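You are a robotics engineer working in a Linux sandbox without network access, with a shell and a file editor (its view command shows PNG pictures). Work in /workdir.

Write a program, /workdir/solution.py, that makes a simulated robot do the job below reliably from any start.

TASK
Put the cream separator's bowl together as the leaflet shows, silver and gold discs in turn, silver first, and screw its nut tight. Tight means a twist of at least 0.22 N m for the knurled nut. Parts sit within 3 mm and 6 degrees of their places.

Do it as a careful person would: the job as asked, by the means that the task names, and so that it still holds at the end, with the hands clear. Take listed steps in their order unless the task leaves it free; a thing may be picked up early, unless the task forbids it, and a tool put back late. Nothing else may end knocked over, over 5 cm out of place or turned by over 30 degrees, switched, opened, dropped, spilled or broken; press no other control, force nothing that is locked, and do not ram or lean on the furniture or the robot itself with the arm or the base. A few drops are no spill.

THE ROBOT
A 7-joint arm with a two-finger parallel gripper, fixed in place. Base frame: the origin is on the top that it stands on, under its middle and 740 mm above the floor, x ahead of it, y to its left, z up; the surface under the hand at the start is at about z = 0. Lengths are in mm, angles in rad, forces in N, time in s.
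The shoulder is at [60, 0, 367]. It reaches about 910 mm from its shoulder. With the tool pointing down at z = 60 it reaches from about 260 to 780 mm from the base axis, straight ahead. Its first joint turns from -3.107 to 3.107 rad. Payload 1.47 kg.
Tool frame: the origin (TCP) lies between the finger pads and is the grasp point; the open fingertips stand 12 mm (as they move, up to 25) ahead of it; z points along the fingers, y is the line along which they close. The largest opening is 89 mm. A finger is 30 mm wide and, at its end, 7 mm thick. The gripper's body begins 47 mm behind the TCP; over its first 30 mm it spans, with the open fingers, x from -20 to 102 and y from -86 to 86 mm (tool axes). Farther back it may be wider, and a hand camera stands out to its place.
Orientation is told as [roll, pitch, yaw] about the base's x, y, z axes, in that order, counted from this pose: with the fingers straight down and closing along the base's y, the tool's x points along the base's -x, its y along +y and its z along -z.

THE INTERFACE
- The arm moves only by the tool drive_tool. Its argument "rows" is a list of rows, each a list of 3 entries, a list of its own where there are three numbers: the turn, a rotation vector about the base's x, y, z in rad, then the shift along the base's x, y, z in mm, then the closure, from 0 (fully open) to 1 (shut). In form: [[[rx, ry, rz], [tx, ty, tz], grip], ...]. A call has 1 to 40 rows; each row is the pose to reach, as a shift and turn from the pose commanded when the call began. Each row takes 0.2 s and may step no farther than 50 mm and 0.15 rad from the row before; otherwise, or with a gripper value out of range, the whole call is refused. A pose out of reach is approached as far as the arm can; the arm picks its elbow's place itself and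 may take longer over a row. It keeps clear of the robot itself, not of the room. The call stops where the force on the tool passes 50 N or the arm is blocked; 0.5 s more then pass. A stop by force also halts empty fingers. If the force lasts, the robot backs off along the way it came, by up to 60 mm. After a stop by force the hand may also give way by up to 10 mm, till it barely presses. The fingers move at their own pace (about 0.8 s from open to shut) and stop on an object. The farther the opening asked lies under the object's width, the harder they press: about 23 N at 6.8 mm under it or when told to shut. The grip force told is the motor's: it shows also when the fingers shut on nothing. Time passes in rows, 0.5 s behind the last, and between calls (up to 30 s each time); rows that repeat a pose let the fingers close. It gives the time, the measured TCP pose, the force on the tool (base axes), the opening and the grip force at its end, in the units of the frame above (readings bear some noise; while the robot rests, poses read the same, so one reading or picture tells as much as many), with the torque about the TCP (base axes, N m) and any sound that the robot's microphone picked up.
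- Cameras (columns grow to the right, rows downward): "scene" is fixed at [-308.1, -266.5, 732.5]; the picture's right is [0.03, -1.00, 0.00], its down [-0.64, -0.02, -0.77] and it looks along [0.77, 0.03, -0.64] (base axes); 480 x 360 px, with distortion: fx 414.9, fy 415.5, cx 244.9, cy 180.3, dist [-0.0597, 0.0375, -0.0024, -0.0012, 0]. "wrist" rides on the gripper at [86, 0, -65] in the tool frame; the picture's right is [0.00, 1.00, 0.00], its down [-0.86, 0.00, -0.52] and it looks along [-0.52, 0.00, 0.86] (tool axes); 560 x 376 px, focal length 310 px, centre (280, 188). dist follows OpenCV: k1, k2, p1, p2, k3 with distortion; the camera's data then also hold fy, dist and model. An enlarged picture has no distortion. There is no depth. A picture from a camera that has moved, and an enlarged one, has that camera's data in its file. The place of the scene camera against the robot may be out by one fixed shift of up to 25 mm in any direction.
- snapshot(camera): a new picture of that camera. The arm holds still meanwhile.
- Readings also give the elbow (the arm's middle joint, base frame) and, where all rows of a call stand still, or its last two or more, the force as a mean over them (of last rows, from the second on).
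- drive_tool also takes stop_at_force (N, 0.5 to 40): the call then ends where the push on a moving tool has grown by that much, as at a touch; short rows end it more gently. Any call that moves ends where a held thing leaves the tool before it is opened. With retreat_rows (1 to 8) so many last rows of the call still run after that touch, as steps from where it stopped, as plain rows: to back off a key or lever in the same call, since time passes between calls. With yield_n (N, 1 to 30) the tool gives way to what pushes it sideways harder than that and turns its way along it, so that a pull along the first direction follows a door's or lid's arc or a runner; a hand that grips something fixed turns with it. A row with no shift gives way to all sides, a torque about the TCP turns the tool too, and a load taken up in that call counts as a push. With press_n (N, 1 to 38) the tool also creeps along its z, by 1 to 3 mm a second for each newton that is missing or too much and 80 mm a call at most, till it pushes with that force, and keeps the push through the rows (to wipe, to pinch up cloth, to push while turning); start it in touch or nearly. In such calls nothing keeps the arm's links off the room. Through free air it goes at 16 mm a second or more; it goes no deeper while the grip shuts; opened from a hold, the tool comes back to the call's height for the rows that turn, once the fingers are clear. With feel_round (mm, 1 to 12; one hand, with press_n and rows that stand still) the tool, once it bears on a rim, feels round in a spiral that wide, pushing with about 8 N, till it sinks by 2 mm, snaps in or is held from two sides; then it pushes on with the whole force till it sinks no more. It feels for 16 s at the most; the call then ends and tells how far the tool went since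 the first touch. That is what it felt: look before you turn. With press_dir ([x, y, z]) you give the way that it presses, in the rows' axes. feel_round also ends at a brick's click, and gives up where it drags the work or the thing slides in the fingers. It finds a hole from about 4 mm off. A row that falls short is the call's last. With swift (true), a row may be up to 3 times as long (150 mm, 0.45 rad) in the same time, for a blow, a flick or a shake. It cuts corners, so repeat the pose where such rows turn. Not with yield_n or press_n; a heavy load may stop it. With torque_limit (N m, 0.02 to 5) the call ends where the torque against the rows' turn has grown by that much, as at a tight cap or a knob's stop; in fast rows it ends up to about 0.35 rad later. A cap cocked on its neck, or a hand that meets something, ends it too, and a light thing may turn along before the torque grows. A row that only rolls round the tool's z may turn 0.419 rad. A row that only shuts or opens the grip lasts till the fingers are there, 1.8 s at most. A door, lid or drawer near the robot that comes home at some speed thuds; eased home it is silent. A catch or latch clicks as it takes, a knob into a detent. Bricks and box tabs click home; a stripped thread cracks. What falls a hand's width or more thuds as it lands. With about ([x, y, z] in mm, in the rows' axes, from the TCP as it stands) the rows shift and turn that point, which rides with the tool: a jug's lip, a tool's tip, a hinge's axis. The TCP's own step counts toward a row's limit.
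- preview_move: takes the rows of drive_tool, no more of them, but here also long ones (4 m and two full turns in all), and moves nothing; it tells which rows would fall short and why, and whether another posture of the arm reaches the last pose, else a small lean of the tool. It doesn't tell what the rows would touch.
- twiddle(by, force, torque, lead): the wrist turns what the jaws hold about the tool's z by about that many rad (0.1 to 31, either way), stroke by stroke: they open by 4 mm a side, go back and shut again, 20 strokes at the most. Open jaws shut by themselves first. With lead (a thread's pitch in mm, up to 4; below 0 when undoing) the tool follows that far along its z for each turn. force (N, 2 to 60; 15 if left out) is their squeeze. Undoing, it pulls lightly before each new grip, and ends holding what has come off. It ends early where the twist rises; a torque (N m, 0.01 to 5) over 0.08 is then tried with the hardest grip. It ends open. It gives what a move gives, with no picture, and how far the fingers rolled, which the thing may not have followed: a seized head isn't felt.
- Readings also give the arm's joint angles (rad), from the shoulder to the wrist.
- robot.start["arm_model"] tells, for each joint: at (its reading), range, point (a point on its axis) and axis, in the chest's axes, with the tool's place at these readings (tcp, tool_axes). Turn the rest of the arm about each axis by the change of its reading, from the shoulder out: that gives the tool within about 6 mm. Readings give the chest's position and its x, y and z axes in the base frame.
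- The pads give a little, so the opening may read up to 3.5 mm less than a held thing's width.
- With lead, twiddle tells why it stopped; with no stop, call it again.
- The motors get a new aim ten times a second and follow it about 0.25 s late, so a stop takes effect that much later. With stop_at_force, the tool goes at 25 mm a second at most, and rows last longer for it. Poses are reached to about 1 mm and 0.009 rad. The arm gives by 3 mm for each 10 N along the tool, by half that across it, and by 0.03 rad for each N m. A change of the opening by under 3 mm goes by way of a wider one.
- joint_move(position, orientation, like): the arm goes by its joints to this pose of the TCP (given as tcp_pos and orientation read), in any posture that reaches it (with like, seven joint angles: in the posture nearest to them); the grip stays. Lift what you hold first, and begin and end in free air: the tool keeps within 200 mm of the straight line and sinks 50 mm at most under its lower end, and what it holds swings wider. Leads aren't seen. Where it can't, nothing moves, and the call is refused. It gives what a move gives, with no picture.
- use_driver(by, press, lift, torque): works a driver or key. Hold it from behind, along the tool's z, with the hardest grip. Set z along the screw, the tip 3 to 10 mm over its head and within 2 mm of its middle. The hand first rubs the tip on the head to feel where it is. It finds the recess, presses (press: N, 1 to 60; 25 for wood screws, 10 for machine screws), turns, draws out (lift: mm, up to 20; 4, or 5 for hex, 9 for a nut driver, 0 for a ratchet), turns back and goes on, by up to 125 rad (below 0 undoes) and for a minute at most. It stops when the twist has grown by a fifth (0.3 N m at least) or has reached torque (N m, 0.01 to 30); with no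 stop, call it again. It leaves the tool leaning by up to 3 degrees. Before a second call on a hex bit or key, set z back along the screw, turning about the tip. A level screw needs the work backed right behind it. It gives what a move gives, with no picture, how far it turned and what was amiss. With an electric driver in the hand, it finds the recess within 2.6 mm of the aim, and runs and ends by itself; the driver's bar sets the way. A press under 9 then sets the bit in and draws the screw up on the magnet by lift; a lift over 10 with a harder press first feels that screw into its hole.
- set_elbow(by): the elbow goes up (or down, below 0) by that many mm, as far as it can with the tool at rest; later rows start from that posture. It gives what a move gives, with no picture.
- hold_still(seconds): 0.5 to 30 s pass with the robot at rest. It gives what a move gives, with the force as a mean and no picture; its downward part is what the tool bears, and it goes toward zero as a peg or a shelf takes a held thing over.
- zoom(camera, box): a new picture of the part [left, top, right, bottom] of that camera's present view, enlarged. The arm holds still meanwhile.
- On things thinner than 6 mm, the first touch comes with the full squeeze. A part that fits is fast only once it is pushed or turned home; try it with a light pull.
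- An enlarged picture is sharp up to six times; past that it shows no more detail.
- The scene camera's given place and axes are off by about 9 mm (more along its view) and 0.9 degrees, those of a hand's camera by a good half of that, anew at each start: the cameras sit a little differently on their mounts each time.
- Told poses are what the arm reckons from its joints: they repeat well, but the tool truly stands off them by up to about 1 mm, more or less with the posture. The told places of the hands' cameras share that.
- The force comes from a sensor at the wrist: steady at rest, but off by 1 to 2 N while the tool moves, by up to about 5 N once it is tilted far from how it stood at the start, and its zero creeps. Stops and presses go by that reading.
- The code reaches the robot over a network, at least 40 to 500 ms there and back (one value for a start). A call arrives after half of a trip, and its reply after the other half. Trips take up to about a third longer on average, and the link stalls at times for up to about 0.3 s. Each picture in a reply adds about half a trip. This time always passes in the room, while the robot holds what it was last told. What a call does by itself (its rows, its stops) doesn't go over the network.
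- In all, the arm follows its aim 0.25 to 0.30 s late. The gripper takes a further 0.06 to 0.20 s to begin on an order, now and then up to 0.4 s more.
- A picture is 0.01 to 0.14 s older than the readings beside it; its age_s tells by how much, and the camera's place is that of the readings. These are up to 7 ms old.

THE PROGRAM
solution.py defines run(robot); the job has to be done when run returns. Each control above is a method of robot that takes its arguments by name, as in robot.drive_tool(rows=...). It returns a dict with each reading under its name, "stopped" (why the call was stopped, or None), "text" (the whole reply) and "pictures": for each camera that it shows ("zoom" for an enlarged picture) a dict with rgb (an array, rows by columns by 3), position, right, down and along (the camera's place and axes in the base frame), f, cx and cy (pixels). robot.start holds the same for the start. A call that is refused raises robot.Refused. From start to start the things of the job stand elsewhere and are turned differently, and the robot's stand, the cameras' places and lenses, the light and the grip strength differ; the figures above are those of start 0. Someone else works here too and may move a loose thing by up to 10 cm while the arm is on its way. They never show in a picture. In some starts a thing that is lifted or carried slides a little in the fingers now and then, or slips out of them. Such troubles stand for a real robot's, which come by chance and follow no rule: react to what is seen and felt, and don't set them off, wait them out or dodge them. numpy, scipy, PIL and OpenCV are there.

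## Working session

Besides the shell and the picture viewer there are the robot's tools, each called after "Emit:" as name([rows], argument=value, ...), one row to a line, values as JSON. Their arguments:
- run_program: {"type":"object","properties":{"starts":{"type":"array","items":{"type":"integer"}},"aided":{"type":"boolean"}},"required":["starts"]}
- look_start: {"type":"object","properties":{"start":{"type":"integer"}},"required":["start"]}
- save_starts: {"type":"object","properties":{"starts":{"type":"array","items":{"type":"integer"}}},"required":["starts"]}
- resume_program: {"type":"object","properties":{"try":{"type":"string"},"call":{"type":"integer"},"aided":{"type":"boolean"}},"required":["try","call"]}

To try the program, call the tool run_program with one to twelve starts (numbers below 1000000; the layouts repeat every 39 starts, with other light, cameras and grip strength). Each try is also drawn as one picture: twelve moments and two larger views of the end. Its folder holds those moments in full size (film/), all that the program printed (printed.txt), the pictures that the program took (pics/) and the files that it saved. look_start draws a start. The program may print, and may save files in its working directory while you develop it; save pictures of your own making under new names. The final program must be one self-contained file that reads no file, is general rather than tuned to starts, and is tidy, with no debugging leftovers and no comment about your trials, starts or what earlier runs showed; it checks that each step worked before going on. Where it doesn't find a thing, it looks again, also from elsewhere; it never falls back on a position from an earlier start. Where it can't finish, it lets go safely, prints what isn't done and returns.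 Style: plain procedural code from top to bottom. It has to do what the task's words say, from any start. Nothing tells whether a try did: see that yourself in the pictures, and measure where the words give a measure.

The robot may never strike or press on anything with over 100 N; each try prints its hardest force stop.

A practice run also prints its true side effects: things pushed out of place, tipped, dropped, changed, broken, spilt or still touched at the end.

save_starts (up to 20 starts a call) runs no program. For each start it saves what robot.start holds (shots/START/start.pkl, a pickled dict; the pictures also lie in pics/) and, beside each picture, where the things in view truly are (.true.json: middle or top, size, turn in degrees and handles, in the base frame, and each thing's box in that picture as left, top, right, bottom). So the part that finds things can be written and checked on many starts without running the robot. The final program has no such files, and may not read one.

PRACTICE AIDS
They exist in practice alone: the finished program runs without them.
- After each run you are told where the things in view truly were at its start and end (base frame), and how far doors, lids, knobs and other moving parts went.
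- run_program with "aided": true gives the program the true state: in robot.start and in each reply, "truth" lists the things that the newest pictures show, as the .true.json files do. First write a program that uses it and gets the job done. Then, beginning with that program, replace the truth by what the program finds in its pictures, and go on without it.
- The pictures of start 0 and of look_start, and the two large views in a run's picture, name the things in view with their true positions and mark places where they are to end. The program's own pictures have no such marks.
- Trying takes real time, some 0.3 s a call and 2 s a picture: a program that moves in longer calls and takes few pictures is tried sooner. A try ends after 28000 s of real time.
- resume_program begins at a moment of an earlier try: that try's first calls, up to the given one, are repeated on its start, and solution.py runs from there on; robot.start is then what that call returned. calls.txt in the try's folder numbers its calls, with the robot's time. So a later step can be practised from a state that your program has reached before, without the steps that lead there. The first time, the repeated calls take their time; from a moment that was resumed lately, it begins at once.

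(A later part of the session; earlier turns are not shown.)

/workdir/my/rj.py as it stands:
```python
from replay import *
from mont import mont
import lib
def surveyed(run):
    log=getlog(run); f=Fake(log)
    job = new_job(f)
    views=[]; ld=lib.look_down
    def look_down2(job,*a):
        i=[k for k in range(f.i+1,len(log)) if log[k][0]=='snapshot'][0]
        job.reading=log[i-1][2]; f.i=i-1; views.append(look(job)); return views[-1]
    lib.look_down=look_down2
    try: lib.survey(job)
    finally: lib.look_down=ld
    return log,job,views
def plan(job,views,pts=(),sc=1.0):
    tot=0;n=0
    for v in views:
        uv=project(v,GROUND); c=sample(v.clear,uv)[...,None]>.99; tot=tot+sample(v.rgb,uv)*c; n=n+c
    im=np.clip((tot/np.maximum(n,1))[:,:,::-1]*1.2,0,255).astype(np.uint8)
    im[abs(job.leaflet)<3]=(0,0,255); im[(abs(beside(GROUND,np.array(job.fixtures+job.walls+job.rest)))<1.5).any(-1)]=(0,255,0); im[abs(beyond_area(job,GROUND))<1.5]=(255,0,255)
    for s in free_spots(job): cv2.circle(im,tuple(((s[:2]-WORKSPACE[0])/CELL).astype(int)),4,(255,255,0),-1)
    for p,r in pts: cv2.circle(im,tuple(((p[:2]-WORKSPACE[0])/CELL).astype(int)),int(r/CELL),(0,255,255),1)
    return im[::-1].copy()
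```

Emit:
run_program(starts=[2012,2013,2014,2015,2016,2017,2018,2019,2020,2021,2022,2023])

```text
start 2012: the program ran to its end; ended at 658 s after 305 calls; force stops 0; side effects: none; picture: runs/034_start2012/film.png
truly, at the start (base frame, mm): silver disc middle [347.0, 1.0, 32.0], turned -43.0 degrees; gold disc middle [257.0, -30.0, 32.0], turned -43.0 degrees; silver disc middle [322.0, -92.0, 32.0], turned -43.0 degrees; gold disc middle [372.0, 94.0, 32.0], turned -43.0 degrees; silver disc middle [504.0, -29.0, 32.0], turned -43.0 degrees; gold disc middle [282.0, 62.0, 32.0], turned -43.0 degrees; silver disc middle [388.0, -153.0, 32.0], turned -43.0 degrees; gold disc middle [413.0, -60.0, 32.0], turned -43.0 degrees; silver disc middle [479.0, -122.0, 32.0], turned -43.0 degrees; gold disc middle [438.0, 33.0, 32.0], turned -43.0 degrees; sealing ring middle [630.0, -169.0, 14.0], turned -53.0 degrees; distributor middle [818.0, -320.0, 31.0], turned 106.0 degrees; necked disc middle [686.0, -385.0, 17.0], turned 64.0 degrees; bowl hood middle [264.0, -305.0, 41.0], turned -75.0 degrees; knurled nut middle [501.0, 91.0, 7.0], turned 33.0 degrees; separator leaflet middle [696.0, 85.0, 133.0], turned -45.0 degrees
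truly, at the end (base frame, mm): sealing ring middle [517.0, -276.0, 35.0], turned -77.0 degrees; bowl hood middle [516.0, -275.0, 77.0], turned -16.0 degrees; knurled nut middle [516.0, -276.0, 125.0], turned 136.0 degrees; ring rest middle [630.0, -169.0, 6.0], turned -53.0 degrees; drying board middle [380.0, -30.0, 22.0], turned -43.0 degrees; separator leaflet middle [696.0, 85.0, 133.0], turned -45.0 degrees
The bowl is together and its nut is tight.

start 2013: the program ran to its end; ended at 651 s after 325 calls; force stops 0; side effects: none; picture: runs/034_start2013/film.png
truly, at the start (base frame, mm): silver disc middle [540.0, 413.0, 32.0], turned -130.0 degrees; gold disc middle [504.0, 503.0, 32.0], turned -130.0 degrees; silver disc middle [446.0, 434.0, 32.0], turned -130.0 degrees; gold disc middle [634.0, 393.0, 32.0], turned -130.0 degrees; silver disc middle [518.0, 255.0, 32.0], turned -130.0 degrees; gold disc middle [598.0, 482.0, 32.0], turned -130.0 degrees; silver disc middle [388.0, 365.0, 32.0], turned -130.0 degrees; gold disc middle [482.0, 344.0, 32.0], turned -130.0 degrees; silver disc middle [424.0, 276.0, 32.0], turned -130.0 degrees; gold disc middle [576.0, 324.0, 32.0], turned -130.0 degrees; sealing ring middle [502.0, 44.0, 14.0], turned -135.0 degrees; distributor middle [237.0, 20.0, 31.0], turned -5.0 degrees; necked disc middle [295.0, -137.0, 17.0], turned -129.0 degrees; bowl hood middle [412.0, 99.0, 41.0], turned -138.0 degrees; knurled nut middle [759.0, 249.0, 7.0], turned -137.0 degrees
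truly, at the end (base frame, mm): sealing ring middle [326.0, 156.0, 35.0], turned -71.0 degrees; bowl hood middle [326.0, 156.0, 77.0], turned -115.0 degrees; knurled nut middle [325.0, 156.0, 125.0], turned 82.0 degrees; ring rest middle [503.0, 44.0, 6.0], turned -135.0 degrees; drying board middle [511.0, 379.0, 22.0], turned -130.0 degrees
The bowl is together and its nut is tight.

start 2014: the program ran to its end; ended at 597 s after 305 calls; force stops 0; side effects: none; picture: runs/034_start2014/film.png
truly, at the start (base frame, mm): silver disc middle [323.0, -61.0, 32.0], turned -31.0 degrees; gold disc middle [241.0, -110.0, 32.0], turned -31.0 degrees; silver disc middle [317.0, -157.0, 32.0], turned -31.0 degrees; gold disc middle [329.0, 35.0, 32.0], turned -31.0 degrees; silver disc middle [483.0, -59.0, 32.0], turned -31.0 degrees; gold disc middle [246.0, -14.0, 32.0], turned -31.0 degrees; silver disc middle [394.0, -204.0, 32.0], turned -31.0 degrees; gold disc middle [400.0, -108.0, 32.0], turned -31.0 degrees; silver disc middle [477.0, -155.0, 32.0], turned -31.0 degrees; gold disc middle [406.0, -12.0, 32.0], turned -31.0 degrees; sealing ring middle [664.0, -159.0, 14.0], turned -48.0 degrees; distributor middle [684.0, -313.0, 31.0], turned -149.0 degrees; necked disc middle [832.0, -243.0, 17.0], turned -108.0 degrees; bowl hood middle [743.0, -394.0, 41.0], turned -87.0 degrees; knurled nut middle [575.0, -2.0, 7.0], turned 133.0 degrees; separator leaflet middle [721.0, 62.0, 133.0], turned -46.0 degrees
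truly, at the end (base frame, mm): sealing ring middle [552.0, -311.0, 35.0], turned -75.0 degrees; bowl hood middle [551.0, -312.0, 77.0], turned -40.0 degrees; knurled nut middle [552.0, -311.0, 125.0], turned 114.0 degrees; ring rest middle [664.0, -159.0, 6.0], turned -48.0 degrees; drying board middle [362.0, -85.0, 22.0], turned -31.0 degrees; separator leaflet middle [721.0, 62.0, 133.0], turned -46.0 degrees
The bowl is together and its nut is tight.

start 2015: the program ran to its end; ended at 682 s after 302 calls; force stops 0; side effects: none; picture: runs/034_start2015/film.png
truly, at the start (base frame, mm): silver disc middle [390.0, -47.0, 32.0], turned -53.0 degrees; gold disc middle [295.0, -63.0, 32.0], turned -53.0 degrees; silver disc middle [350.0, -134.0, 32.0], turned -53.0 degrees; gold disc middle [430.0, 41.0, 32.0], turned -53.0 degrees; silver disc middle [539.0, -102.0, 32.0], turned -53.0 degrees; gold disc middle [335.0, 25.0, 32.0], turned -53.0 degrees; silver disc middle [404.0, -206.0, 32.0], turned -53.0 degrees; gold disc middle [444.0, -118.0, 32.0], turned -53.0 degrees; silver disc middle [499.0, -190.0, 32.0], turned -53.0 degrees; gold disc middle [485.0, -31.0, 32.0], turned -53.0 degrees; sealing ring middle [718.0, -88.0, 14.0], turned -45.0 degrees; distributor middle [848.0, -222.0, 31.0], turned 120.0 degrees; necked disc middle [730.0, -398.0, 17.0], turned 54.0 degrees; bowl hood middle [657.0, -208.0, 41.0], turned -133.0 degrees; knurled nut middle [548.0, 77.0, 7.0], turned 46.0 degrees; drying board middle [417.0, -83.0, 22.0], turned -53.0 degrees
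truly, at the end (base frame, mm): sealing ring middle [587.0, -275.0, 35.0], turned -77.0 degrees; bowl hood middle [587.0, -275.0, 77.0], turned -140.0 degrees; knurled nut middle [587.0, -276.0, 125.0], turned 25.0 degrees; drying board middle [417.0, -83.0, 22.0], turned -53.0 degrees; ring rest middle [717.0, -89.0, 6.0], turned -45.0 degrees; separator leaflet middle [756.0, 91.0, 133.0], turned -45.0 degrees
The bowl is together and its nut is tight.

start 2016: the program ran to its end; ended at 706 s after 300 calls; force stops 0; side effects: none; picture: runs/034_start2016/film.png
truly, at the start (base frame, mm): silver disc middle [694.0, 276.0, 32.0], turned -130.0 degrees; gold disc middle [658.0, 365.0, 32.0], turned -130.0 degrees; silver disc middle [600.0, 296.0, 32.0], turned -130.0 degrees; gold disc middle [788.0, 255.0, 32.0], turned -130.0 degrees; silver disc middle [672.0, 118.0, 32.0], turned -130.0 degrees; gold disc middle [752.0, 344.0, 32.0], turned -130.0 degrees; silver disc middle [542.0, 227.0, 32.0], turned -130.0 degrees; gold disc middle [636.0, 207.0, 32.0], turned -130.0 degrees; silver disc middle [578.0, 138.0, 32.0], turned -130.0 degrees; gold disc middle [730.0, 186.0, 32.0], turned -130.0 degrees; sealing ring middle [583.0, -46.0, 14.0], turned -135.0 degrees; distributor middle [429.0, -197.0, 31.0], turned -60.0 degrees; necked disc middle [356.0, -93.0, 17.0], turned 49.0 degrees; bowl hood middle [509.0, 45.0, 41.0], turned -19.0 degrees; knurled nut middle [433.0, 359.0, 7.0], turned 176.0 degrees
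truly, at the end (base frame, mm): sealing ring middle [396.0, 85.0, 35.0], turned -103.0 degrees; bowl hood middle [396.0, 86.0, 77.0], turned -1.0 degrees; knurled nut middle [396.0, 85.0, 125.0], turned 163.0 degrees; ring rest middle [583.0, -46.0, 6.0], turned -135.0 degrees; drying board middle [665.0, 241.0, 22.0], turned -130.0 degrees
The bowl is together and its nut is tight.

start 2017: the program ran to its end; ended at 649 s after 319 calls; force stops 0; side effects: none; picture: runs/034_start2017/film.png
truly, at the start (base frame, mm): silver disc middle [314.0, -6.0, 32.0], turned -47.0 degrees; gold disc middle [221.0, -31.0, 32.0], turned -47.0 degrees; silver disc middle [282.0, -97.0, 32.0], turned -47.0 degrees; gold disc middle [346.0, 85.0, 32.0], turned -47.0 degrees; silver disc middle [468.0, -47.0, 32.0], turned -47.0 degrees; gold disc middle [253.0, 60.0, 32.0], turned -47.0 degrees; silver disc middle [344.0, -163.0, 32.0], turned -47.0 degrees; gold disc middle [375.0, -72.0, 32.0], turned -47.0 degrees; silver disc middle [437.0, -138.0, 32.0], turned -47.0 degrees; gold disc middle [407.0, 19.0, 32.0], turned -47.0 degrees; sealing ring middle [634.0, -104.0, 14.0], turned -43.0 degrees; distributor middle [811.0, -244.0, 31.0], turned -23.0 degrees; necked disc middle [650.0, -253.0, 17.0], turned -44.0 degrees; bowl hood middle [547.0, -176.0, 41.0], turned -61.0 degrees; knurled nut middle [468.0, 95.0, 7.0], turned -127.0 degrees; drying board middle [345.0, -39.0, 22.0], turned -47.0 degrees
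truly, at the end (base frame, mm): sealing ring middle [516.0, -276.0, 35.0], turned -71.0 degrees; bowl hood middle [516.0, -275.0, 77.0], turned -61.0 degrees; knurled nut middle [516.0, -276.0, 125.0], turned -136.0 degrees; ring rest middle [635.0, -104.0, 6.0], turned -43.0 degrees; drying board middle [345.0, -39.0, 22.0], turned -47.0 degrees; separator leaflet middle [669.0, 108.0, 133.0], turned -45.0 degrees
The bowl is together and its nut is tight.

start 2018: the program ran to its end; ended at 698 s after 335 calls; force stops 0; side effects: none; picture: runs/034_start2018/film.png
truly, at the start (base frame, mm): silver disc middle [601.0, 369.0, 32.0], turned -150.0 degrees; gold disc middle [597.0, 465.0, 32.0], turned -150.0 degrees; silver disc middle [519.0, 419.0, 32.0], turned -150.0 degrees; gold disc middle [683.0, 318.0, 32.0], turned -150.0 degrees; silver disc middle [528.0, 227.0, 32.0], turned -150.0 degrees; gold disc middle [679.0, 414.0, 32.0], turned -150.0 degrees; silver disc middle [442.0, 374.0, 32.0], turned -150.0 degrees; gold disc middle [523.0, 323.0, 32.0], turned -150.0 degrees; silver disc middle [446.0, 278.0, 32.0], turned -150.0 degrees; gold disc middle [605.0, 273.0, 32.0], turned -150.0 degrees; sealing ring middle [513.0, 25.0, 14.0], turned -135.0 degrees; distributor middle [315.0, -110.0, 31.0], turned 176.0 degrees; necked disc middle [409.0, -29.0, 17.0], turned 12.0 degrees; bowl hood middle [257.0, 79.0, 41.0], turned -116.0 degrees; knurled nut middle [628.0, 121.0, 7.0], turned 172.0 degrees; drying board middle [562.0, 346.0, 22.0], turned -150.0 degrees
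truly, at the end (base frame, mm): sealing ring middle [325.0, 156.0, 35.0], turned -77.0 degrees; bowl hood middle [325.0, 156.0, 77.0], turned -68.0 degrees; knurled nut middle [325.0, 156.0, 125.0], turned 180.0 degrees; ring rest middle [512.0, 25.0, 6.0], turned -135.0 degrees
The bowl is together and its nut is tight.

start 2019: the program ran to its end; ended at 624 s after 310 calls; force stops 0; side effects: none; picture: runs/034_start2019/film.png
truly, at the start (base frame, mm): silver disc middle [252.0, 697.0, 32.0], turned -100.0 degrees; gold disc middle [176.0, 755.0, 32.0], turned -100.0 degrees; silver disc middle [161.0, 667.0, 32.0], turned -100.0 degrees; gold disc middle [344.0, 727.0, 32.0], turned -100.0 degrees; silver disc middle [313.0, 549.0, 32.0], turned -100.0 degrees; gold disc middle [268.0, 785.0, 32.0], turned -100.0 degrees; silver disc middle [146.0, 578.0, 32.0], turned -100.0 degrees; gold disc middle [237.0, 608.0, 32.0], turned -100.0 degrees; silver disc middle [222.0, 519.0, 32.0], turned -100.0 degrees; gold disc middle [329.0, 638.0, 32.0], turned -100.0 degrees; sealing ring middle [428.0, 355.0, 14.0], turned -82.0 degrees; distributor middle [476.0, 150.0, 31.0], turned -180.0 degrees; necked disc middle [260.0, 186.0, 17.0], turned 46.0 degrees; bowl hood middle [314.0, 361.0, 41.0], turned -77.0 degrees; knurled nut middle [440.0, 592.0, 7.0], turned -128.0 degrees
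truly, at the end (base frame, mm): sealing ring middle [220.0, 340.0, 35.0], turned -41.0 degrees; bowl hood middle [219.0, 341.0, 77.0], turned -58.0 degrees; knurled nut middle [220.0, 340.0, 125.0], turned -98.0 degrees; ring rest middle [429.0, 355.0, 6.0], turned -82.0 degrees; drying board middle [245.0, 652.0, 22.0], turned -100.0 degrees; separator leaflet middle [599.0, 480.0, 133.0], turned -90.0 degrees
The bowl is together and its nut is tight.

start 2020: the program ran to its end; ended at 692 s after 300 calls; force stops 0; side effects: none; picture: runs/034_start2020/film.png
truly, at the start (base frame, mm): silver disc middle [652.0, 306.0, 32.0], turned -130.0 degrees; gold disc middle [615.0, 395.0, 32.0], turned -130.0 degrees; silver disc middle [558.0, 325.0, 32.0], turned -130.0 degrees; gold disc middle [746.0, 286.0, 32.0], turned -130.0 degrees; silver disc middle [632.0, 147.0, 32.0], turned -130.0 degrees; gold disc middle [709.0, 375.0, 32.0], turned -130.0 degrees; silver disc middle [500.0, 256.0, 32.0], turned -130.0 degrees; gold disc middle [595.0, 236.0, 32.0], turned -130.0 degrees; silver disc middle [537.0, 167.0, 32.0], turned -130.0 degrees; gold disc middle [689.0, 217.0, 32.0], turned -130.0 degrees; sealing ring middle [568.0, -58.0, 14.0], turned -133.0 degrees; distributor middle [340.0, -192.0, 31.0], turned 37.0 degrees; necked disc middle [276.0, -83.0, 17.0], turned -173.0 degrees; bowl hood middle [508.0, 35.0, 41.0], turned -141.0 degrees; knurled nut middle [708.0, 74.0, 7.0], turned 128.0 degrees; ring rest middle [568.0, -58.0, 6.0], turned -133.0 degrees
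truly, at the end (base frame, mm): sealing ring middle [396.0, 85.0, 35.0], turned -101.0 degrees; bowl hood middle [396.0, 86.0, 77.0], turned -121.0 degrees; knurled nut middle [396.0, 85.0, 125.0], turned 135.0 degrees; ring rest middle [568.0, -58.0, 6.0], turned -133.0 degrees; drying board middle [623.0, 271.0, 22.0], turned -130.0 degrees
The bowl is together and its nut is tight.

start 2021: the program ran to its end; ended at 637 s after 300 calls; force stops 0; side effects: none; picture: runs/034_start2021/film.png
truly, at the start (base frame, mm): silver disc middle [341.0, -11.0, 32.0], turned -41.0 degrees; gold disc middle [252.0, -46.0, 32.0], turned -41.0 degrees; silver disc middle [319.0, -105.0, 32.0], turned -41.0 degrees; gold disc middle [363.0, 82.0, 32.0], turned -41.0 degrees; silver disc middle [499.0, -36.0, 32.0], turned -41.0 degrees; gold disc middle [273.0, 48.0, 32.0], turned -41.0 degrees; silver disc middle [387.0, -164.0, 32.0], turned -41.0 degrees; gold disc middle [409.0, -70.0, 32.0], turned -41.0 degrees; silver disc middle [477.0, -129.0, 32.0], turned -41.0 degrees; gold disc middle [431.0, 23.0, 32.0], turned -41.0 degrees; sealing ring middle [698.0, -78.0, 14.0], turned -47.0 degrees; distributor middle [856.0, -202.0, 31.0], turned -66.0 degrees; necked disc middle [683.0, -355.0, 17.0], turned 19.0 degrees; bowl hood middle [606.0, -145.0, 41.0], turned -35.0 degrees; knurled nut middle [535.0, 90.0, 7.0], turned 111.0 degrees; drying board middle [375.0, -41.0, 22.0], turned -41.0 degrees
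truly, at the end (base frame, mm): sealing ring middle [551.0, -240.0, 35.0], turned -76.0 degrees; bowl hood middle [551.0, -240.0, 77.0], turned -47.0 degrees; knurled nut middle [552.0, -240.0, 125.0], turned 103.0 degrees; drying board middle [375.0, -41.0, 22.0], turned -41.0 degrees; ring rest middle [699.0, -78.0, 6.0], turned -48.0 degrees; separator leaflet middle [720.0, 127.0, 133.0], turned -45.0 degrees
The bowl is together and its nut is tight.

start 2022: the program ran to its end; ended at 630 s after 320 calls; force stops 0; side effects: none; picture: runs/034_start2022/film.png
truly, at the start (base frame, mm): silver disc middle [272.0, 678.0, 32.0], turned -93.0 degrees; gold disc middle [189.0, 727.0, 32.0], turned -93.0 degrees; silver disc middle [185.0, 637.0, 32.0], turned -93.0 degrees; gold disc middle [359.0, 719.0, 32.0], turned -93.0 degrees; silver disc middle [351.0, 539.0, 32.0], turned -93.0 degrees; gold disc middle [276.0, 768.0, 32.0], turned -93.0 degrees; silver disc middle [181.0, 547.0, 32.0], turned -93.0 degrees; gold disc middle [268.0, 588.0, 32.0], turned -93.0 degrees; silver disc middle [264.0, 498.0, 32.0], turned -93.0 degrees; gold disc middle [355.0, 629.0, 32.0], turned -93.0 degrees; sealing ring middle [430.0, 332.0, 14.0], turned -80.0 degrees; distributor middle [389.0, 151.0, 31.0], turned 39.0 degrees; necked disc middle [221.0, 236.0, 17.0], turned 86.0 degrees; bowl hood middle [309.0, 380.0, 41.0], turned -67.0 degrees; knurled nut middle [445.0, 534.0, 7.0], turned -157.0 degrees; drying board middle [270.0, 633.0, 22.0], turned -93.0 degrees
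truly, at the end (base frame, mm): sealing ring middle [220.0, 341.0, 35.0], turned -29.0 degrees; bowl hood middle [220.0, 340.0, 77.0], turned -68.0 degrees; knurled nut middle [220.0, 340.0, 125.0], turned -138.0 degrees; ring rest middle [429.0, 332.0, 6.0], turned -80.0 degrees; drying board middle [270.0, 633.0, 22.0], turned -93.0 degrees
The distributor was not gripped; looking again.
The bowl is together and its nut is tight.

start 2023: the program ran to its end; ended at 735 s after 326 calls; force stops 0; side effects: none; picture: runs/034_start2023/film.png
truly, at the start (base frame, mm): silver disc middle [518.0, 440.0, 32.0], turned -113.0 degrees; gold disc middle [457.0, 515.0, 32.0], turned -113.0 degrees; silver disc middle [422.0, 432.0, 32.0], turned -113.0 degrees; gold disc middle [614.0, 449.0, 32.0], turned -113.0 degrees; silver disc middle [544.0, 283.0, 32.0], turned -113.0 degrees; gold disc middle [553.0, 523.0, 32.0], turned -113.0 degrees; silver disc middle [387.0, 349.0, 32.0], turned -113.0 degrees; gold disc middle [483.0, 357.0, 32.0], turned -113.0 degrees; silver disc middle [448.0, 275.0, 32.0], turned -113.0 degrees; gold disc middle [579.0, 366.0, 32.0], turned -113.0 degrees; sealing ring middle [525.0, 47.0, 14.0], turned -131.0 degrees; distributor middle [196.0, 154.0, 31.0], turned -126.0 degrees; necked disc middle [284.0, -28.0, 17.0], turned -133.0 degrees; bowl hood middle [396.0, 81.0, 41.0], turned -30.0 degrees; knurled nut middle [743.0, 265.0, 7.0], turned 130.0 degrees; ring rest middle [525.0, 47.0, 6.0], turned -131.0 degrees
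truly, at the end (base frame, mm): sealing ring middle [325.0, 155.0, 35.0], turned -76.0 degrees; bowl hood middle [325.0, 156.0, 77.0], turned -3.0 degrees; knurled nut middle [325.0, 156.0, 125.0], turned 88.0 degrees; ring rest middle [524.0, 48.0, 6.0], turned -131.0 degrees; drying board middle [501.0, 399.0, 22.0], turned -113.0 degrees
The bowl is together and its nut is tight.
```

Emit:
run_program(starts=[2024,2025,2026,2027,2028,2029,2030,2031,2032,2033,2034,2035])

```text
start 2024: the program ran to its end; ended at 614 s after 315 calls; force stops 0; side effects: none; picture: runs/035_start2024/film.png
truly, at the start (base frame, mm): silver disc middle [646.0, 344.0, 32.0], turned -129.0 degrees; gold disc middle [608.0, 432.0, 32.0], turned -129.0 degrees; silver disc middle [552.0, 363.0, 32.0], turned -129.0 degrees; gold disc middle [740.0, 326.0, 32.0], turned -129.0 degrees; silver disc middle [627.0, 186.0, 32.0], turned -129.0 degrees; gold disc middle [703.0, 414.0, 32.0], turned -129.0 degrees; silver disc middle [495.0, 293.0, 32.0], turned -129.0 degrees; gold disc middle [589.0, 274.0, 32.0], turned -129.0 degrees; silver disc middle [533.0, 204.0, 32.0], turned -129.0 degrees; gold disc middle [684.0, 256.0, 32.0], turned -129.0 degrees; sealing ring middle [656.0, 32.0, 14.0], turned -135.0 degrees; distributor middle [258.0, -154.0, 31.0], turned -97.0 degrees; necked disc middle [331.0, -20.0, 17.0], turned 32.0 degrees; bowl hood middle [470.0, -6.0, 41.0], turned 123.0 degrees; knurled nut middle [526.0, -132.0, 7.0], turned -51.0 degrees; drying board middle [618.0, 309.0, 22.0], turned -129.0 degrees
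truly, at the end (base frame, mm): sealing ring middle [396.0, 85.0, 35.0], turned -103.0 degrees; bowl hood middle [396.0, 84.0, 77.0], turned 128.0 degrees; knurled nut middle [396.0, 85.0, 125.0], turned -33.0 degrees; ring rest middle [655.0, 32.0, 6.0], turned -135.0 degrees; drying board middle [618.0, 309.0, 22.0], turned -129.0 degrees; separator leaflet middle [779.0, -77.0, 133.0], turned -135.0 degrees
The bowl is together and its nut is tight.

start 2025: the program ran to its end; ended at 692 s after 333 calls; force stops 0; side effects: none; picture: runs/035_start2025/film.png
truly, at the start (base frame, mm): silver disc middle [603.0, 382.0, 32.0], turned -128.0 degrees; gold disc middle [564.0, 470.0, 32.0], turned -128.0 degrees; silver disc middle [508.0, 400.0, 32.0], turned -128.0 degrees; gold disc middle [697.0, 365.0, 32.0], turned -128.0 degrees; silver disc middle [586.0, 224.0, 32.0], turned -128.0 degrees; gold disc middle [658.0, 453.0, 32.0], turned -128.0 degrees; silver disc middle [452.0, 329.0, 32.0], turned -128.0 degrees; gold disc middle [547.0, 312.0, 32.0], turned -128.0 degrees; silver disc middle [491.0, 241.0, 32.0], turned -128.0 degrees; gold disc middle [642.0, 294.0, 32.0], turned -128.0 degrees; sealing ring middle [584.0, -38.0, 14.0], turned -131.0 degrees; distributor middle [485.0, -192.0, 31.0], turned 81.0 degrees; necked disc middle [283.0, 15.0, 17.0], turned -163.0 degrees; bowl hood middle [487.0, 23.0, 41.0], turned -31.0 degrees; knurled nut middle [764.0, 200.0, 7.0], turned 164.0 degrees
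truly, at the end (base frame, mm): sealing ring middle [396.0, 85.0, 35.0], turned -103.0 degrees; bowl hood middle [396.0, 85.0, 77.0], turned -10.0 degrees; knurled nut middle [396.0, 85.0, 125.0], turned 52.0 degrees; ring rest middle [585.0, -38.0, 6.0], turned -131.0 degrees; drying board middle [575.0, 347.0, 22.0], turned -128.0 degrees; separator leaflet middle [763.0, -84.0, 133.0], turned -135.0 degrees
The bowl is together and its nut is tight.

start 2026: the program ran to its end; ended at 701 s after 327 calls; force stops 0; side effects: none; picture: runs/035_start2026/film.png
truly, at the start (base frame, mm): silver disc middle [295.0, -73.0, 32.0], turned -44.0 degrees; gold disc middle [203.0, -102.0, 32.0], turned -44.0 degrees; silver disc middle [268.0, -165.0, 32.0], turned -44.0 degrees; gold disc middle [322.0, 20.0, 32.0], turned -44.0 degrees; silver disc middle [451.0, -106.0, 32.0], turned -44.0 degrees; gold disc middle [231.0, -10.0, 32.0], turned -44.0 degrees; silver disc middle [332.0, -228.0, 32.0], turned -44.0 degrees; gold disc middle [359.0, -135.0, 32.0], turned -44.0 degrees; silver disc middle [424.0, -198.0, 32.0], turned -44.0 degrees; gold disc middle [387.0, -43.0, 32.0], turned -44.0 degrees; sealing ring middle [730.0, -195.0, 14.0], turned -41.0 degrees; distributor middle [836.0, -294.0, 31.0], turned -89.0 degrees; necked disc middle [665.0, -344.0, 17.0], turned -150.0 degrees; bowl hood middle [594.0, -228.0, 41.0], turned -20.0 degrees; knurled nut middle [387.0, 69.0, 7.0], turned 81.0 degrees; drying board middle [327.0, -104.0, 22.0], turned -44.0 degrees
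truly, at the end (base frame, mm): sealing ring middle [552.0, -311.0, 35.0], turned -95.0 degrees; bowl hood middle [552.0, -310.0, 77.0], turned -28.0 degrees; knurled nut middle [552.0, -311.0, 125.0], turned 91.0 degrees; ring rest middle [730.0, -194.0, 6.0], turned -41.0 degrees; drying board middle [327.0, -104.0, 22.0], turned -44.0 degrees; separator leaflet middle [729.0, 54.0, 133.0], turned -44.0 degrees
The nut was not gripped; looking again.
The bowl is together and its nut is tight.

start 2027: the program ran to its end; ended at 597 s after 299 calls; force stops 0; side effects: none; picture: runs/035_start2027/film.png
truly, at the start (base frame, mm): silver disc middle [416.0, 77.0, 32.0], turned -49.0 degrees; gold disc middle [322.0, 56.0, 32.0], turned -49.0 degrees; silver disc middle [381.0, -12.0, 32.0], turned -49.0 degrees; gold disc middle [451.0, 167.0, 32.0], turned -49.0 degrees; silver disc middle [569.0, 31.0, 32.0], turned -49.0 degrees; gold disc middle [357.0, 145.0, 32.0], turned -49.0 degrees; silver disc middle [440.0, -80.0, 32.0], turned -49.0 degrees; gold disc middle [475.0, 9.0, 32.0], turned -49.0 degrees; silver disc middle [534.0, -59.0, 32.0], turned -49.0 degrees; gold disc middle [510.0, 99.0, 32.0], turned -49.0 degrees; sealing ring middle [682.0, -53.0, 14.0], turned -45.0 degrees; distributor middle [758.0, -144.0, 31.0], turned 87.0 degrees; necked disc middle [712.0, -303.0, 17.0], turned -73.0 degrees; bowl hood middle [615.0, -146.0, 41.0], turned -32.0 degrees; knurled nut middle [615.0, -315.0, 7.0], turned 43.0 degrees
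truly, at the end (base frame, mm): sealing ring middle [552.0, -240.0, 35.0], turned -77.0 degrees; bowl hood middle [551.0, -240.0, 77.0], turned -43.0 degrees; knurled nut middle [552.0, -240.0, 125.0], turned 49.0 degrees; ring rest middle [682.0, -53.0, 6.0], turned -45.0 degrees; drying board middle [446.0, 43.0, 22.0], turned -49.0 degrees; separator leaflet middle [720.0, 127.0, 133.0], turned -45.0 degrees
The bowl is together and its nut is tight.

start 2028: the program ran to its end; ended at 679 s after 305 calls; force stops 0; side effects: none; picture: runs/035_start2028/film.png
truly, at the start (base frame, mm): silver disc middle [251.0, -134.0, 32.0], turned -52.0 degrees; gold disc middle [156.0, -150.0, 32.0], turned -52.0 degrees; silver disc middle [211.0, -221.0, 32.0], turned -52.0 degrees; gold disc middle [290.0, -46.0, 32.0], turned -52.0 degrees; silver disc middle [400.0, -189.0, 32.0], turned -52.0 degrees; gold disc middle [196.0, -62.0, 32.0], turned -52.0 degrees; silver disc middle [266.0, -292.0, 32.0], turned -52.0 degrees; gold disc middle [306.0, -205.0, 32.0], turned -52.0 degrees; silver disc middle [360.0, -276.0, 32.0], turned -52.0 degrees; gold disc middle [345.0, -117.0, 32.0], turned -52.0 degrees; sealing ring middle [594.0, -109.0, 14.0], turned -45.0 degrees; distributor middle [772.0, -220.0, 31.0], turned 140.0 degrees; necked disc middle [669.0, -338.0, 17.0], turned -52.0 degrees; bowl hood middle [592.0, -258.0, 41.0], turned 51.0 degrees; knurled nut middle [366.0, 9.0, 7.0], turned 141.0 degrees
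truly, at the end (base frame, mm): sealing ring middle [481.0, -311.0, 35.0], turned -81.0 degrees; bowl hood middle [480.0, -311.0, 77.0], turned 42.0 degrees; knurled nut middle [481.0, -311.0, 125.0], turned 111.0 degrees; drying board middle [278.0, -169.0, 22.0], turned -52.0 degrees; ring rest middle [594.0, -109.0, 6.0], turned -46.0 degrees; separator leaflet middle [650.0, 56.0, 133.0], turned -45.0 degrees
The bowl is together and its nut is tight.

start 2029: the program ran to its end; ended at 701 s after 324 calls; force stops 0; side effects: none; picture: runs/035_start2029/film.png
truly, at the start (base frame, mm): silver disc middle [201.0, 665.0, 32.0], turned -74.0 degrees; gold disc middle [107.0, 684.0, 32.0], turned -74.0 degrees; silver disc middle [133.0, 597.0, 32.0], turned -74.0 degrees; gold disc middle [270.0, 732.0, 32.0], turned -74.0 degrees; silver disc middle [321.0, 559.0, 32.0], turned -74.0 degrees; gold disc middle [176.0, 751.0, 32.0], turned -74.0 degrees; silver disc middle [158.0, 511.0, 32.0], turned -74.0 degrees; gold disc middle [227.0, 578.0, 32.0], turned -74.0 degrees; silver disc middle [252.0, 492.0, 32.0], turned -74.0 degrees; gold disc middle [296.0, 645.0, 32.0], turned -74.0 degrees; sealing ring middle [444.0, 379.0, 14.0], turned -86.0 degrees; distributor middle [486.0, 180.0, 31.0], turned 124.0 degrees; necked disc middle [317.0, 247.0, 17.0], turned -92.0 degrees; bowl hood middle [323.0, 373.0, 41.0], turned -89.0 degrees; knurled nut middle [437.0, 475.0, 7.0], turned 173.0 degrees
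truly, at the end (base frame, mm): sealing ring middle [220.0, 339.0, 35.0], turned -36.0 degrees; bowl hood middle [221.0, 340.0, 77.0], turned -88.0 degrees; knurled nut middle [220.0, 340.0, 125.0], turned -171.0 degrees; ring rest middle [443.0, 379.0, 6.0], turned -86.0 degrees; drying board middle [214.0, 621.0, 22.0], turned -74.0 degrees
The bowl is together and its nut is tight.

start 2030: the program ran to its end; ended at 632 s after 300 calls; force stops 0; side effects: none; picture: runs/035_start2030/film.png
truly, at the start (base frame, mm): silver disc middle [601.0, 336.0, 32.0], turned -124.0 degrees; gold disc middle [556.0, 421.0, 32.0], turned -124.0 degrees; silver disc middle [505.0, 346.0, 32.0], turned -124.0 degrees; gold disc middle [696.0, 326.0, 32.0], turned -124.0 degrees; silver disc middle [595.0, 177.0, 32.0], turned -124.0 degrees; gold disc middle [651.0, 410.0, 32.0], turned -124.0 degrees; silver disc middle [455.0, 272.0, 32.0], turned -124.0 degrees; gold disc middle [550.0, 261.0, 32.0], turned -124.0 degrees; silver disc middle [500.0, 187.0, 32.0], turned -124.0 degrees; gold disc middle [646.0, 251.0, 32.0], turned -124.0 degrees; sealing ring middle [551.0, -58.0, 14.0], turned -144.0 degrees; distributor middle [341.0, -3.0, 31.0], turned 10.0 degrees; necked disc middle [392.0, -235.0, 17.0], turned 80.0 degrees; bowl hood middle [486.0, 39.0, 41.0], turned -149.0 degrees; knurled nut middle [683.0, 89.0, 7.0], turned -144.0 degrees; ring rest middle [551.0, -58.0, 6.0], turned -144.0 degrees
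truly, at the end (base frame, mm): sealing ring middle [397.0, 85.0, 35.0], turned -83.0 degrees; bowl hood middle [396.0, 84.0, 77.0], turned -140.0 degrees; knurled nut middle [396.0, 85.0, 125.0], turned -140.0 degrees; ring rest middle [551.0, -59.0, 6.0], turned -144.0 degrees; drying board middle [576.0, 299.0, 22.0], turned -124.0 degrees; separator leaflet middle [763.0, -84.0, 133.0], turned -135.0 degrees
The bowl is together and its nut is tight.

start 2031: the program ran to its end; ended at 547 s after 311 calls; force stops 0; side effects: none; picture: runs/035_start2031/film.png
truly, at the start (base frame, mm): silver disc middle [211.0, 666.0, 32.0], turned -111.0 degrees; gold disc middle [148.0, 739.0, 32.0], turned -111.0 degrees; silver disc middle [115.0, 655.0, 32.0], turned -111.0 degrees; gold disc middle [306.0, 677.0, 32.0], turned -111.0 degrees; silver disc middle [241.0, 509.0, 32.0], turned -111.0 degrees; gold disc middle [243.0, 750.0, 32.0], turned -111.0 degrees; silver disc middle [82.0, 571.0, 32.0], turned -111.0 degrees; gold disc middle [178.0, 582.0, 32.0], turned -111.0 degrees; silver disc middle [145.0, 498.0, 32.0], turned -111.0 degrees; gold disc middle [273.0, 593.0, 32.0], turned -111.0 degrees; sealing ring middle [433.0, 370.0, 14.0], turned -92.0 degrees; distributor middle [433.0, 199.0, 31.0], turned 50.0 degrees; necked disc middle [232.0, 175.0, 17.0], turned 87.0 degrees; bowl hood middle [309.0, 349.0, 41.0], turned -50.0 degrees; knurled nut middle [437.0, 275.0, 7.0], turned -2.0 degrees
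truly, at the end (base frame, mm): silver disc middle [221.0, 340.0, 73.0], turned -145.0 degrees; gold disc middle [220.0, 340.0, 76.0], turned -160.0 degrees; silver disc middle [220.0, 340.0, 80.0], turned -142.0 degrees; gold disc middle [220.0, 341.0, 69.0], turned -144.0 degrees; silver disc middle [220.0, 340.0, 52.0], turned -118.0 degrees; gold disc middle [219.0, 340.0, 83.0], turned -173.0 degrees; silver disc middle [220.0, 341.0, 66.0], turned -144.0 degrees; gold disc middle [220.0, 341.0, 56.0], turned -133.0 degrees; silver disc middle [220.0, 340.0, 59.0], turned -125.0 degrees; gold disc middle [220.0, 340.0, 62.0], turned -125.0 degrees; sealing ring middle [221.0, 340.0, 35.0], turned -52.0 degrees; distributor middle [220.0, 340.0, 72.0], turned 87.0 degrees; necked disc middle [156.0, 127.0, 17.0], turned 87.0 degrees; bowl hood middle [309.0, 349.0, 41.0], turned -50.0 degrees; knurled nut middle [437.0, 275.0, 7.0], turned -2.0 degrees; separator leaflet middle [602.0, 465.0, 133.0], turned -90.0 degrees
The necked disc was not gripped; looking again.
Stopped: the necked disc was not found. Not put on: necked disc, hood, nut.

start 2032: the program ran to its end; ended at 674 s after 301 calls; force stops 0; side effects: none; picture: runs/035_start2032/film.png
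truly, at the start (base frame, mm): silver disc middle [565.0, 336.0, 32.0], turned -125.0 degrees; gold disc middle [520.0, 421.0, 32.0], turned -125.0 degrees; silver disc middle [469.0, 347.0, 32.0], turned -125.0 degrees; gold disc middle [660.0, 325.0, 32.0], turned -125.0 degrees; silver disc middle [558.0, 177.0, 32.0], turned -125.0 degrees; gold disc middle [616.0, 410.0, 32.0], turned -125.0 degrees; silver disc middle [418.0, 273.0, 32.0], turned -125.0 degrees; gold disc middle [514.0, 262.0, 32.0], turned -125.0 degrees; silver disc middle [462.0, 188.0, 32.0], turned -125.0 degrees; gold disc middle [609.0, 251.0, 32.0], turned -125.0 degrees; sealing ring middle [519.0, -37.0, 14.0], turned -137.0 degrees; distributor middle [286.0, -22.0, 31.0], turned -78.0 degrees; necked disc middle [400.0, -192.0, 17.0], turned 59.0 degrees; bowl hood middle [444.0, 44.0, 41.0], turned -157.0 degrees; knurled nut middle [629.0, 57.0, 7.0], turned -169.0 degrees; ring rest middle [519.0, -37.0, 6.0], turned -137.0 degrees
truly, at the end (base frame, mm): sealing ring middle [325.0, 85.0, 35.0], turned -86.0 degrees; bowl hood middle [325.0, 85.0, 77.0], turned -165.0 degrees; knurled nut middle [325.0, 85.0, 125.0], turned -158.0 degrees; ring rest middle [519.0, -37.0, 6.0], turned -137.0 degrees; drying board middle [539.0, 299.0, 22.0], turned -125.0 degrees; separator leaflet middle [692.0, -84.0, 133.0], turned -135.0 degrees
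The bowl is together and its nut is tight.

start 2033: the program ran to its end; ended at 688 s after 301 calls; force stops 0; side effects: none; picture: runs/035_start2033/film.png
truly, at the start (base frame, mm): silver disc middle [420.0, -61.0, 32.0], turned -50.0 degrees; gold disc middle [327.0, -82.0, 32.0], turned -50.0 degrees; silver disc middle [385.0, -150.0, 32.0], turned -50.0 degrees; gold disc middle [456.0, 28.0, 32.0], turned -50.0 degrees; silver disc middle [573.0, -109.0, 32.0], turned -50.0 degrees; gold disc middle [362.0, 8.0, 32.0], turned -50.0 degrees; silver disc middle [443.0, -219.0, 32.0], turned -50.0 degrees; gold disc middle [479.0, -130.0, 32.0], turned -50.0 degrees; silver disc middle [537.0, -198.0, 32.0], turned -50.0 degrees; gold disc middle [514.0, -40.0, 32.0], turned -50.0 degrees; sealing ring middle [747.0, -110.0, 14.0], turned -44.0 degrees; distributor middle [825.0, -329.0, 31.0], turned 127.0 degrees; necked disc middle [701.0, -363.0, 17.0], turned -57.0 degrees; bowl hood middle [682.0, -196.0, 41.0], turned -49.0 degrees; knurled nut middle [670.0, -22.0, 7.0], turned 60.0 degrees
truly, at the end (base frame, mm): sealing ring middle [623.0, -311.0, 35.0], turned -83.0 degrees; bowl hood middle [622.0, -311.0, 77.0], turned -61.0 degrees; knurled nut middle [622.0, -311.0, 125.0], turned 52.0 degrees; drying board middle [450.0, -95.0, 22.0], turned -50.0 degrees; ring rest middle [747.0, -109.0, 6.0], turned -44.0 degrees; separator leaflet middle [787.0, 75.0, 133.0], turned -45.0 degrees
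The bowl is together and its nut is tight.

start 2034: the program ran to its end; ended at 620 s after 299 calls; force stops 0; side effects: none; picture: runs/035_start2034/film.png
truly, at the start (base frame, mm): silver disc middle [415.0, 40.0, 32.0], turned -47.0 degrees; gold disc middle [323.0, 14.0, 32.0], turned -47.0 degrees; silver disc middle [385.0, -51.0, 32.0], turned -47.0 degrees; gold disc middle [446.0, 131.0, 32.0], turned -47.0 degrees; silver disc middle [570.0, 0.0, 32.0], turned -47.0 degrees; gold disc middle [354.0, 105.0, 32.0], turned -47.0 degrees; silver disc middle [446.0, -116.0, 32.0], turned -47.0 degrees; gold disc middle [477.0, -25.0, 32.0], turned -47.0 degrees; silver disc middle [539.0, -91.0, 32.0], turned -47.0 degrees; gold disc middle [508.0, 66.0, 32.0], turned -47.0 degrees; sealing ring middle [718.0, -88.0, 14.0], turned -45.0 degrees; distributor middle [772.0, -254.0, 31.0], turned -142.0 degrees; necked disc middle [712.0, -384.0, 17.0], turned 117.0 degrees; bowl hood middle [635.0, -167.0, 41.0], turned -60.0 degrees; knurled nut middle [317.0, -289.0, 7.0], turned 55.0 degrees; drying board middle [446.0, 7.0, 22.0], turned -47.0 degrees
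truly, at the end (base frame, mm): sealing ring middle [587.0, -276.0, 35.0], turned -76.0 degrees; bowl hood middle [587.0, -275.0, 77.0], turned -69.0 degrees; knurled nut middle [587.0, -276.0, 125.0], turned 83.0 degrees; ring rest middle [718.0, -88.0, 6.0], turned -45.0 degrees; drying board middle [446.0, 7.0, 22.0], turned -47.0 degrees; separator leaflet middle [756.0, 91.0, 133.0], turned -45.0 degrees
The bowl is together and its nut is tight.

start 2035: the program ran to its end; ended at 1159 s after 570 calls; force stops 0; side effects: none; picture: runs/035_start2035/film.png
truly, at the start (base frame, mm): silver disc middle [728.0, 112.0, 32.0], turned -169.0 degrees; gold disc middle [756.0, 204.0, 32.0], turned -169.0 degrees; silver disc middle [667.0, 187.0, 32.0], turned -169.0 degrees; gold disc middle [788.0, 37.0, 32.0], turned -169.0 degrees; silver disc middle [611.0, 3.0, 32.0], turned -169.0 degrees; gold disc middle [816.0, 129.0, 32.0], turned -169.0 degrees; silver disc middle [579.0, 170.0, 32.0], turned -169.0 degrees; gold disc middle [639.0, 95.0, 32.0], turned -169.0 degrees; silver disc middle [551.0, 78.0, 32.0], turned -169.0 degrees; gold disc middle [699.0, 20.0, 32.0], turned -169.0 degrees; sealing ring middle [399.0, -74.0, 14.0], turned -177.0 degrees; distributor middle [233.0, -93.0, 31.0], turned 96.0 degrees; necked disc middle [231.0, 96.0, 17.0], turned 140.0 degrees; bowl hood middle [361.0, 35.0, 41.0], turned 179.0 degrees; knurled nut middle [637.0, -93.0, 7.0], turned 96.0 degrees; separator leaflet middle [503.0, -254.0, 133.0], turned -179.0 degrees
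truly, at the end (base frame, mm): sealing ring middle [390.0, 130.0, 35.0], turned -103.0 degrees; bowl hood middle [390.0, 130.0, 77.0], turned 120.0 degrees; knurled nut middle [390.0, 130.0, 125.0], turned 129.0 degrees; ring rest middle [399.0, -75.0, 6.0], turned -177.0 degrees; drying board middle [683.0, 103.0, 22.0], turned -169.0 degrees; separator leaflet middle [503.0, -254.0, 133.0], turned -179.0 degrees
The hood was not gripped; looking again.
The hood has slipped out of the fingers; looking for it.
The hood has slipped out of the fingers; looking for it.
The hood was not gripped; looking again.
The hood has slipped out of the fingers; looking for it.
The nut was not gripped; looking again.
The nut has slipped out of the fingers; looking for it.
The bowl is together and its nut is tight.
```

View /workdir/runs/035_start2031/film.png

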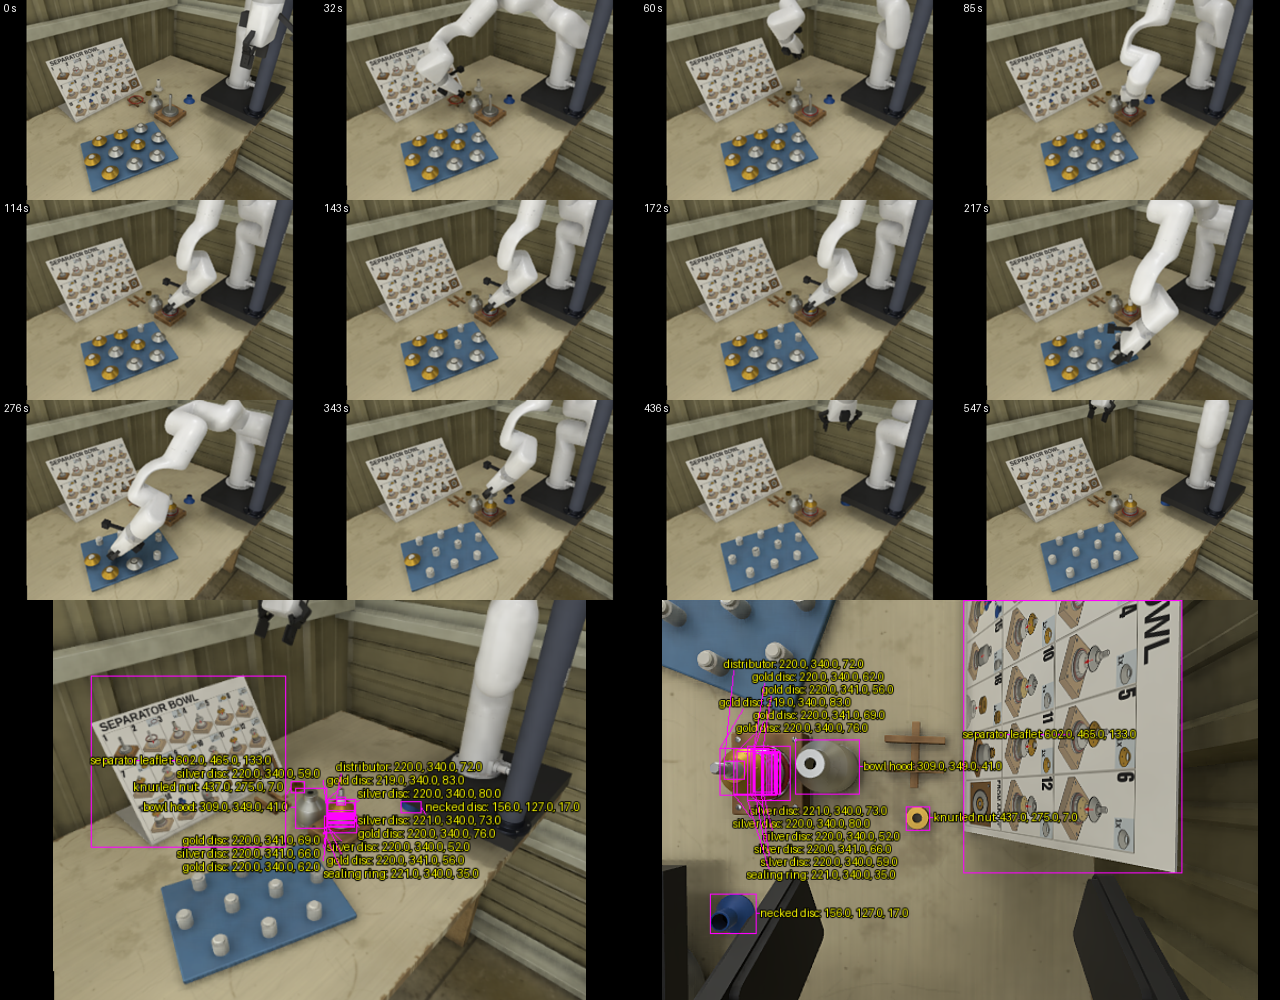

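```bash
cd /workdir/runs/035_start2031; tail -75 calls.txt | awk '{printf "%s:%s ", $1, substr($4,1,5)}'; echo; ls pics | grep png | tail -30 | tr '\n' ' '; cat ../../my/t22.py | head -30
```

```text
237:zoom 238:drive 239:joint 240:drive 241:snaps 242:drive 243:snaps 244:drive 245:drive 246:drive 247:joint 248:zoom 249:drive 250:joint 251:zoom 252:joint 253:zoom 254:joint 255:snaps 256:joint 257:zoom 258:joint 259:zoom 260:joint 261:zoom 262:joint 263:snaps 264:joint 265:snaps 266:joint 267:snaps 268:joint 269:snaps 270:joint 271:snaps 272:joint 273:snaps 274:joint 275:snaps 276:joint 277:snaps 278:drive 279:joint 280:zoom 281:joint 282:zoom 283:joint 284:joint 285:zoom 286:joint 287:joint 288:snaps 289:joint 290:zoom 291:joint 292:zoom 293:joint 294:zoom 295:joint 296:snaps 297:joint 298:snaps 299:joint 300:snaps 301:joint 302:snaps 303:joint 304:snaps 305:joint 306:snaps 307:joint 308:snaps 309:joint 310:snaps 311:drive 
285_zoom.png 289_zoom.png 291_zoom.png 293_wrist.png 295_zoom.png 297_zoom.png 299_zoom.png 302_wrist.png 304_wrist.png 306_wrist.png 308_wrist.png 310_wrist.png 313_wrist.png 315_wrist.png 317_wrist.png 320_zoom.png 322_zoom.png 325_zoom.png 329_wrist.png 331_zoom.png 333_zoom.png 335_zoom.png 337_wrist.png 339_wrist.png 342_wrist.png 344_wrist.png 346_wrist.png 348_wrist.png 350_wrist.png 352_wrist.png from rj import *
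import sys
log=getlog(sys.argv[1]); ims=[]
for i in map(int,sys.argv[2:]):
    while log[i][0] not in('snapshot','zoom'): i-=1
    im=list(log[i][2]['pictures'].values())[0]['rgb'][:,:,2::-1]
    im=cv2.resize(np.ascontiguousarray(im),(560,376)); im=(255*(im/255)**.75).astype(np.uint8); cv2.putText(im,str(i),(5,20),0,.7,(0,255,255),2); ims.append(im)
while len(ims)%2: ims.append(0*ims[0])
cv2.imwrite('m1.png',np.vstack([np.hstack(ims[k:k+2]) for k in range(0,len(ims),2)]))
```

```bash
cd /workdir/runs/035_start2031; python - <<'E'
import glob,cv2,numpy as np
fs=sorted(glob.glob('pics/*.png'))
fs=[f for f in fs if int(f[5:8])>=276][:30]
ims=[]
for f in fs:
    im=cv2.resize(cv2.imread(f),(280,188)); im=(255*(im/255)**.75).astype(np.uint8); cv2.putText(im,f[5:-4],(3,14),0,.5,(0,255,255),1); ims.append(im)
while len(ims)%5: ims.append(0*ims[0])
cv2.imwrite('/workdir/my/m1.png',np.vstack([np.hstack(ims[k:k+5]) for k in range(0,len(ims),5)]))
E
```

```text
(no output)
```

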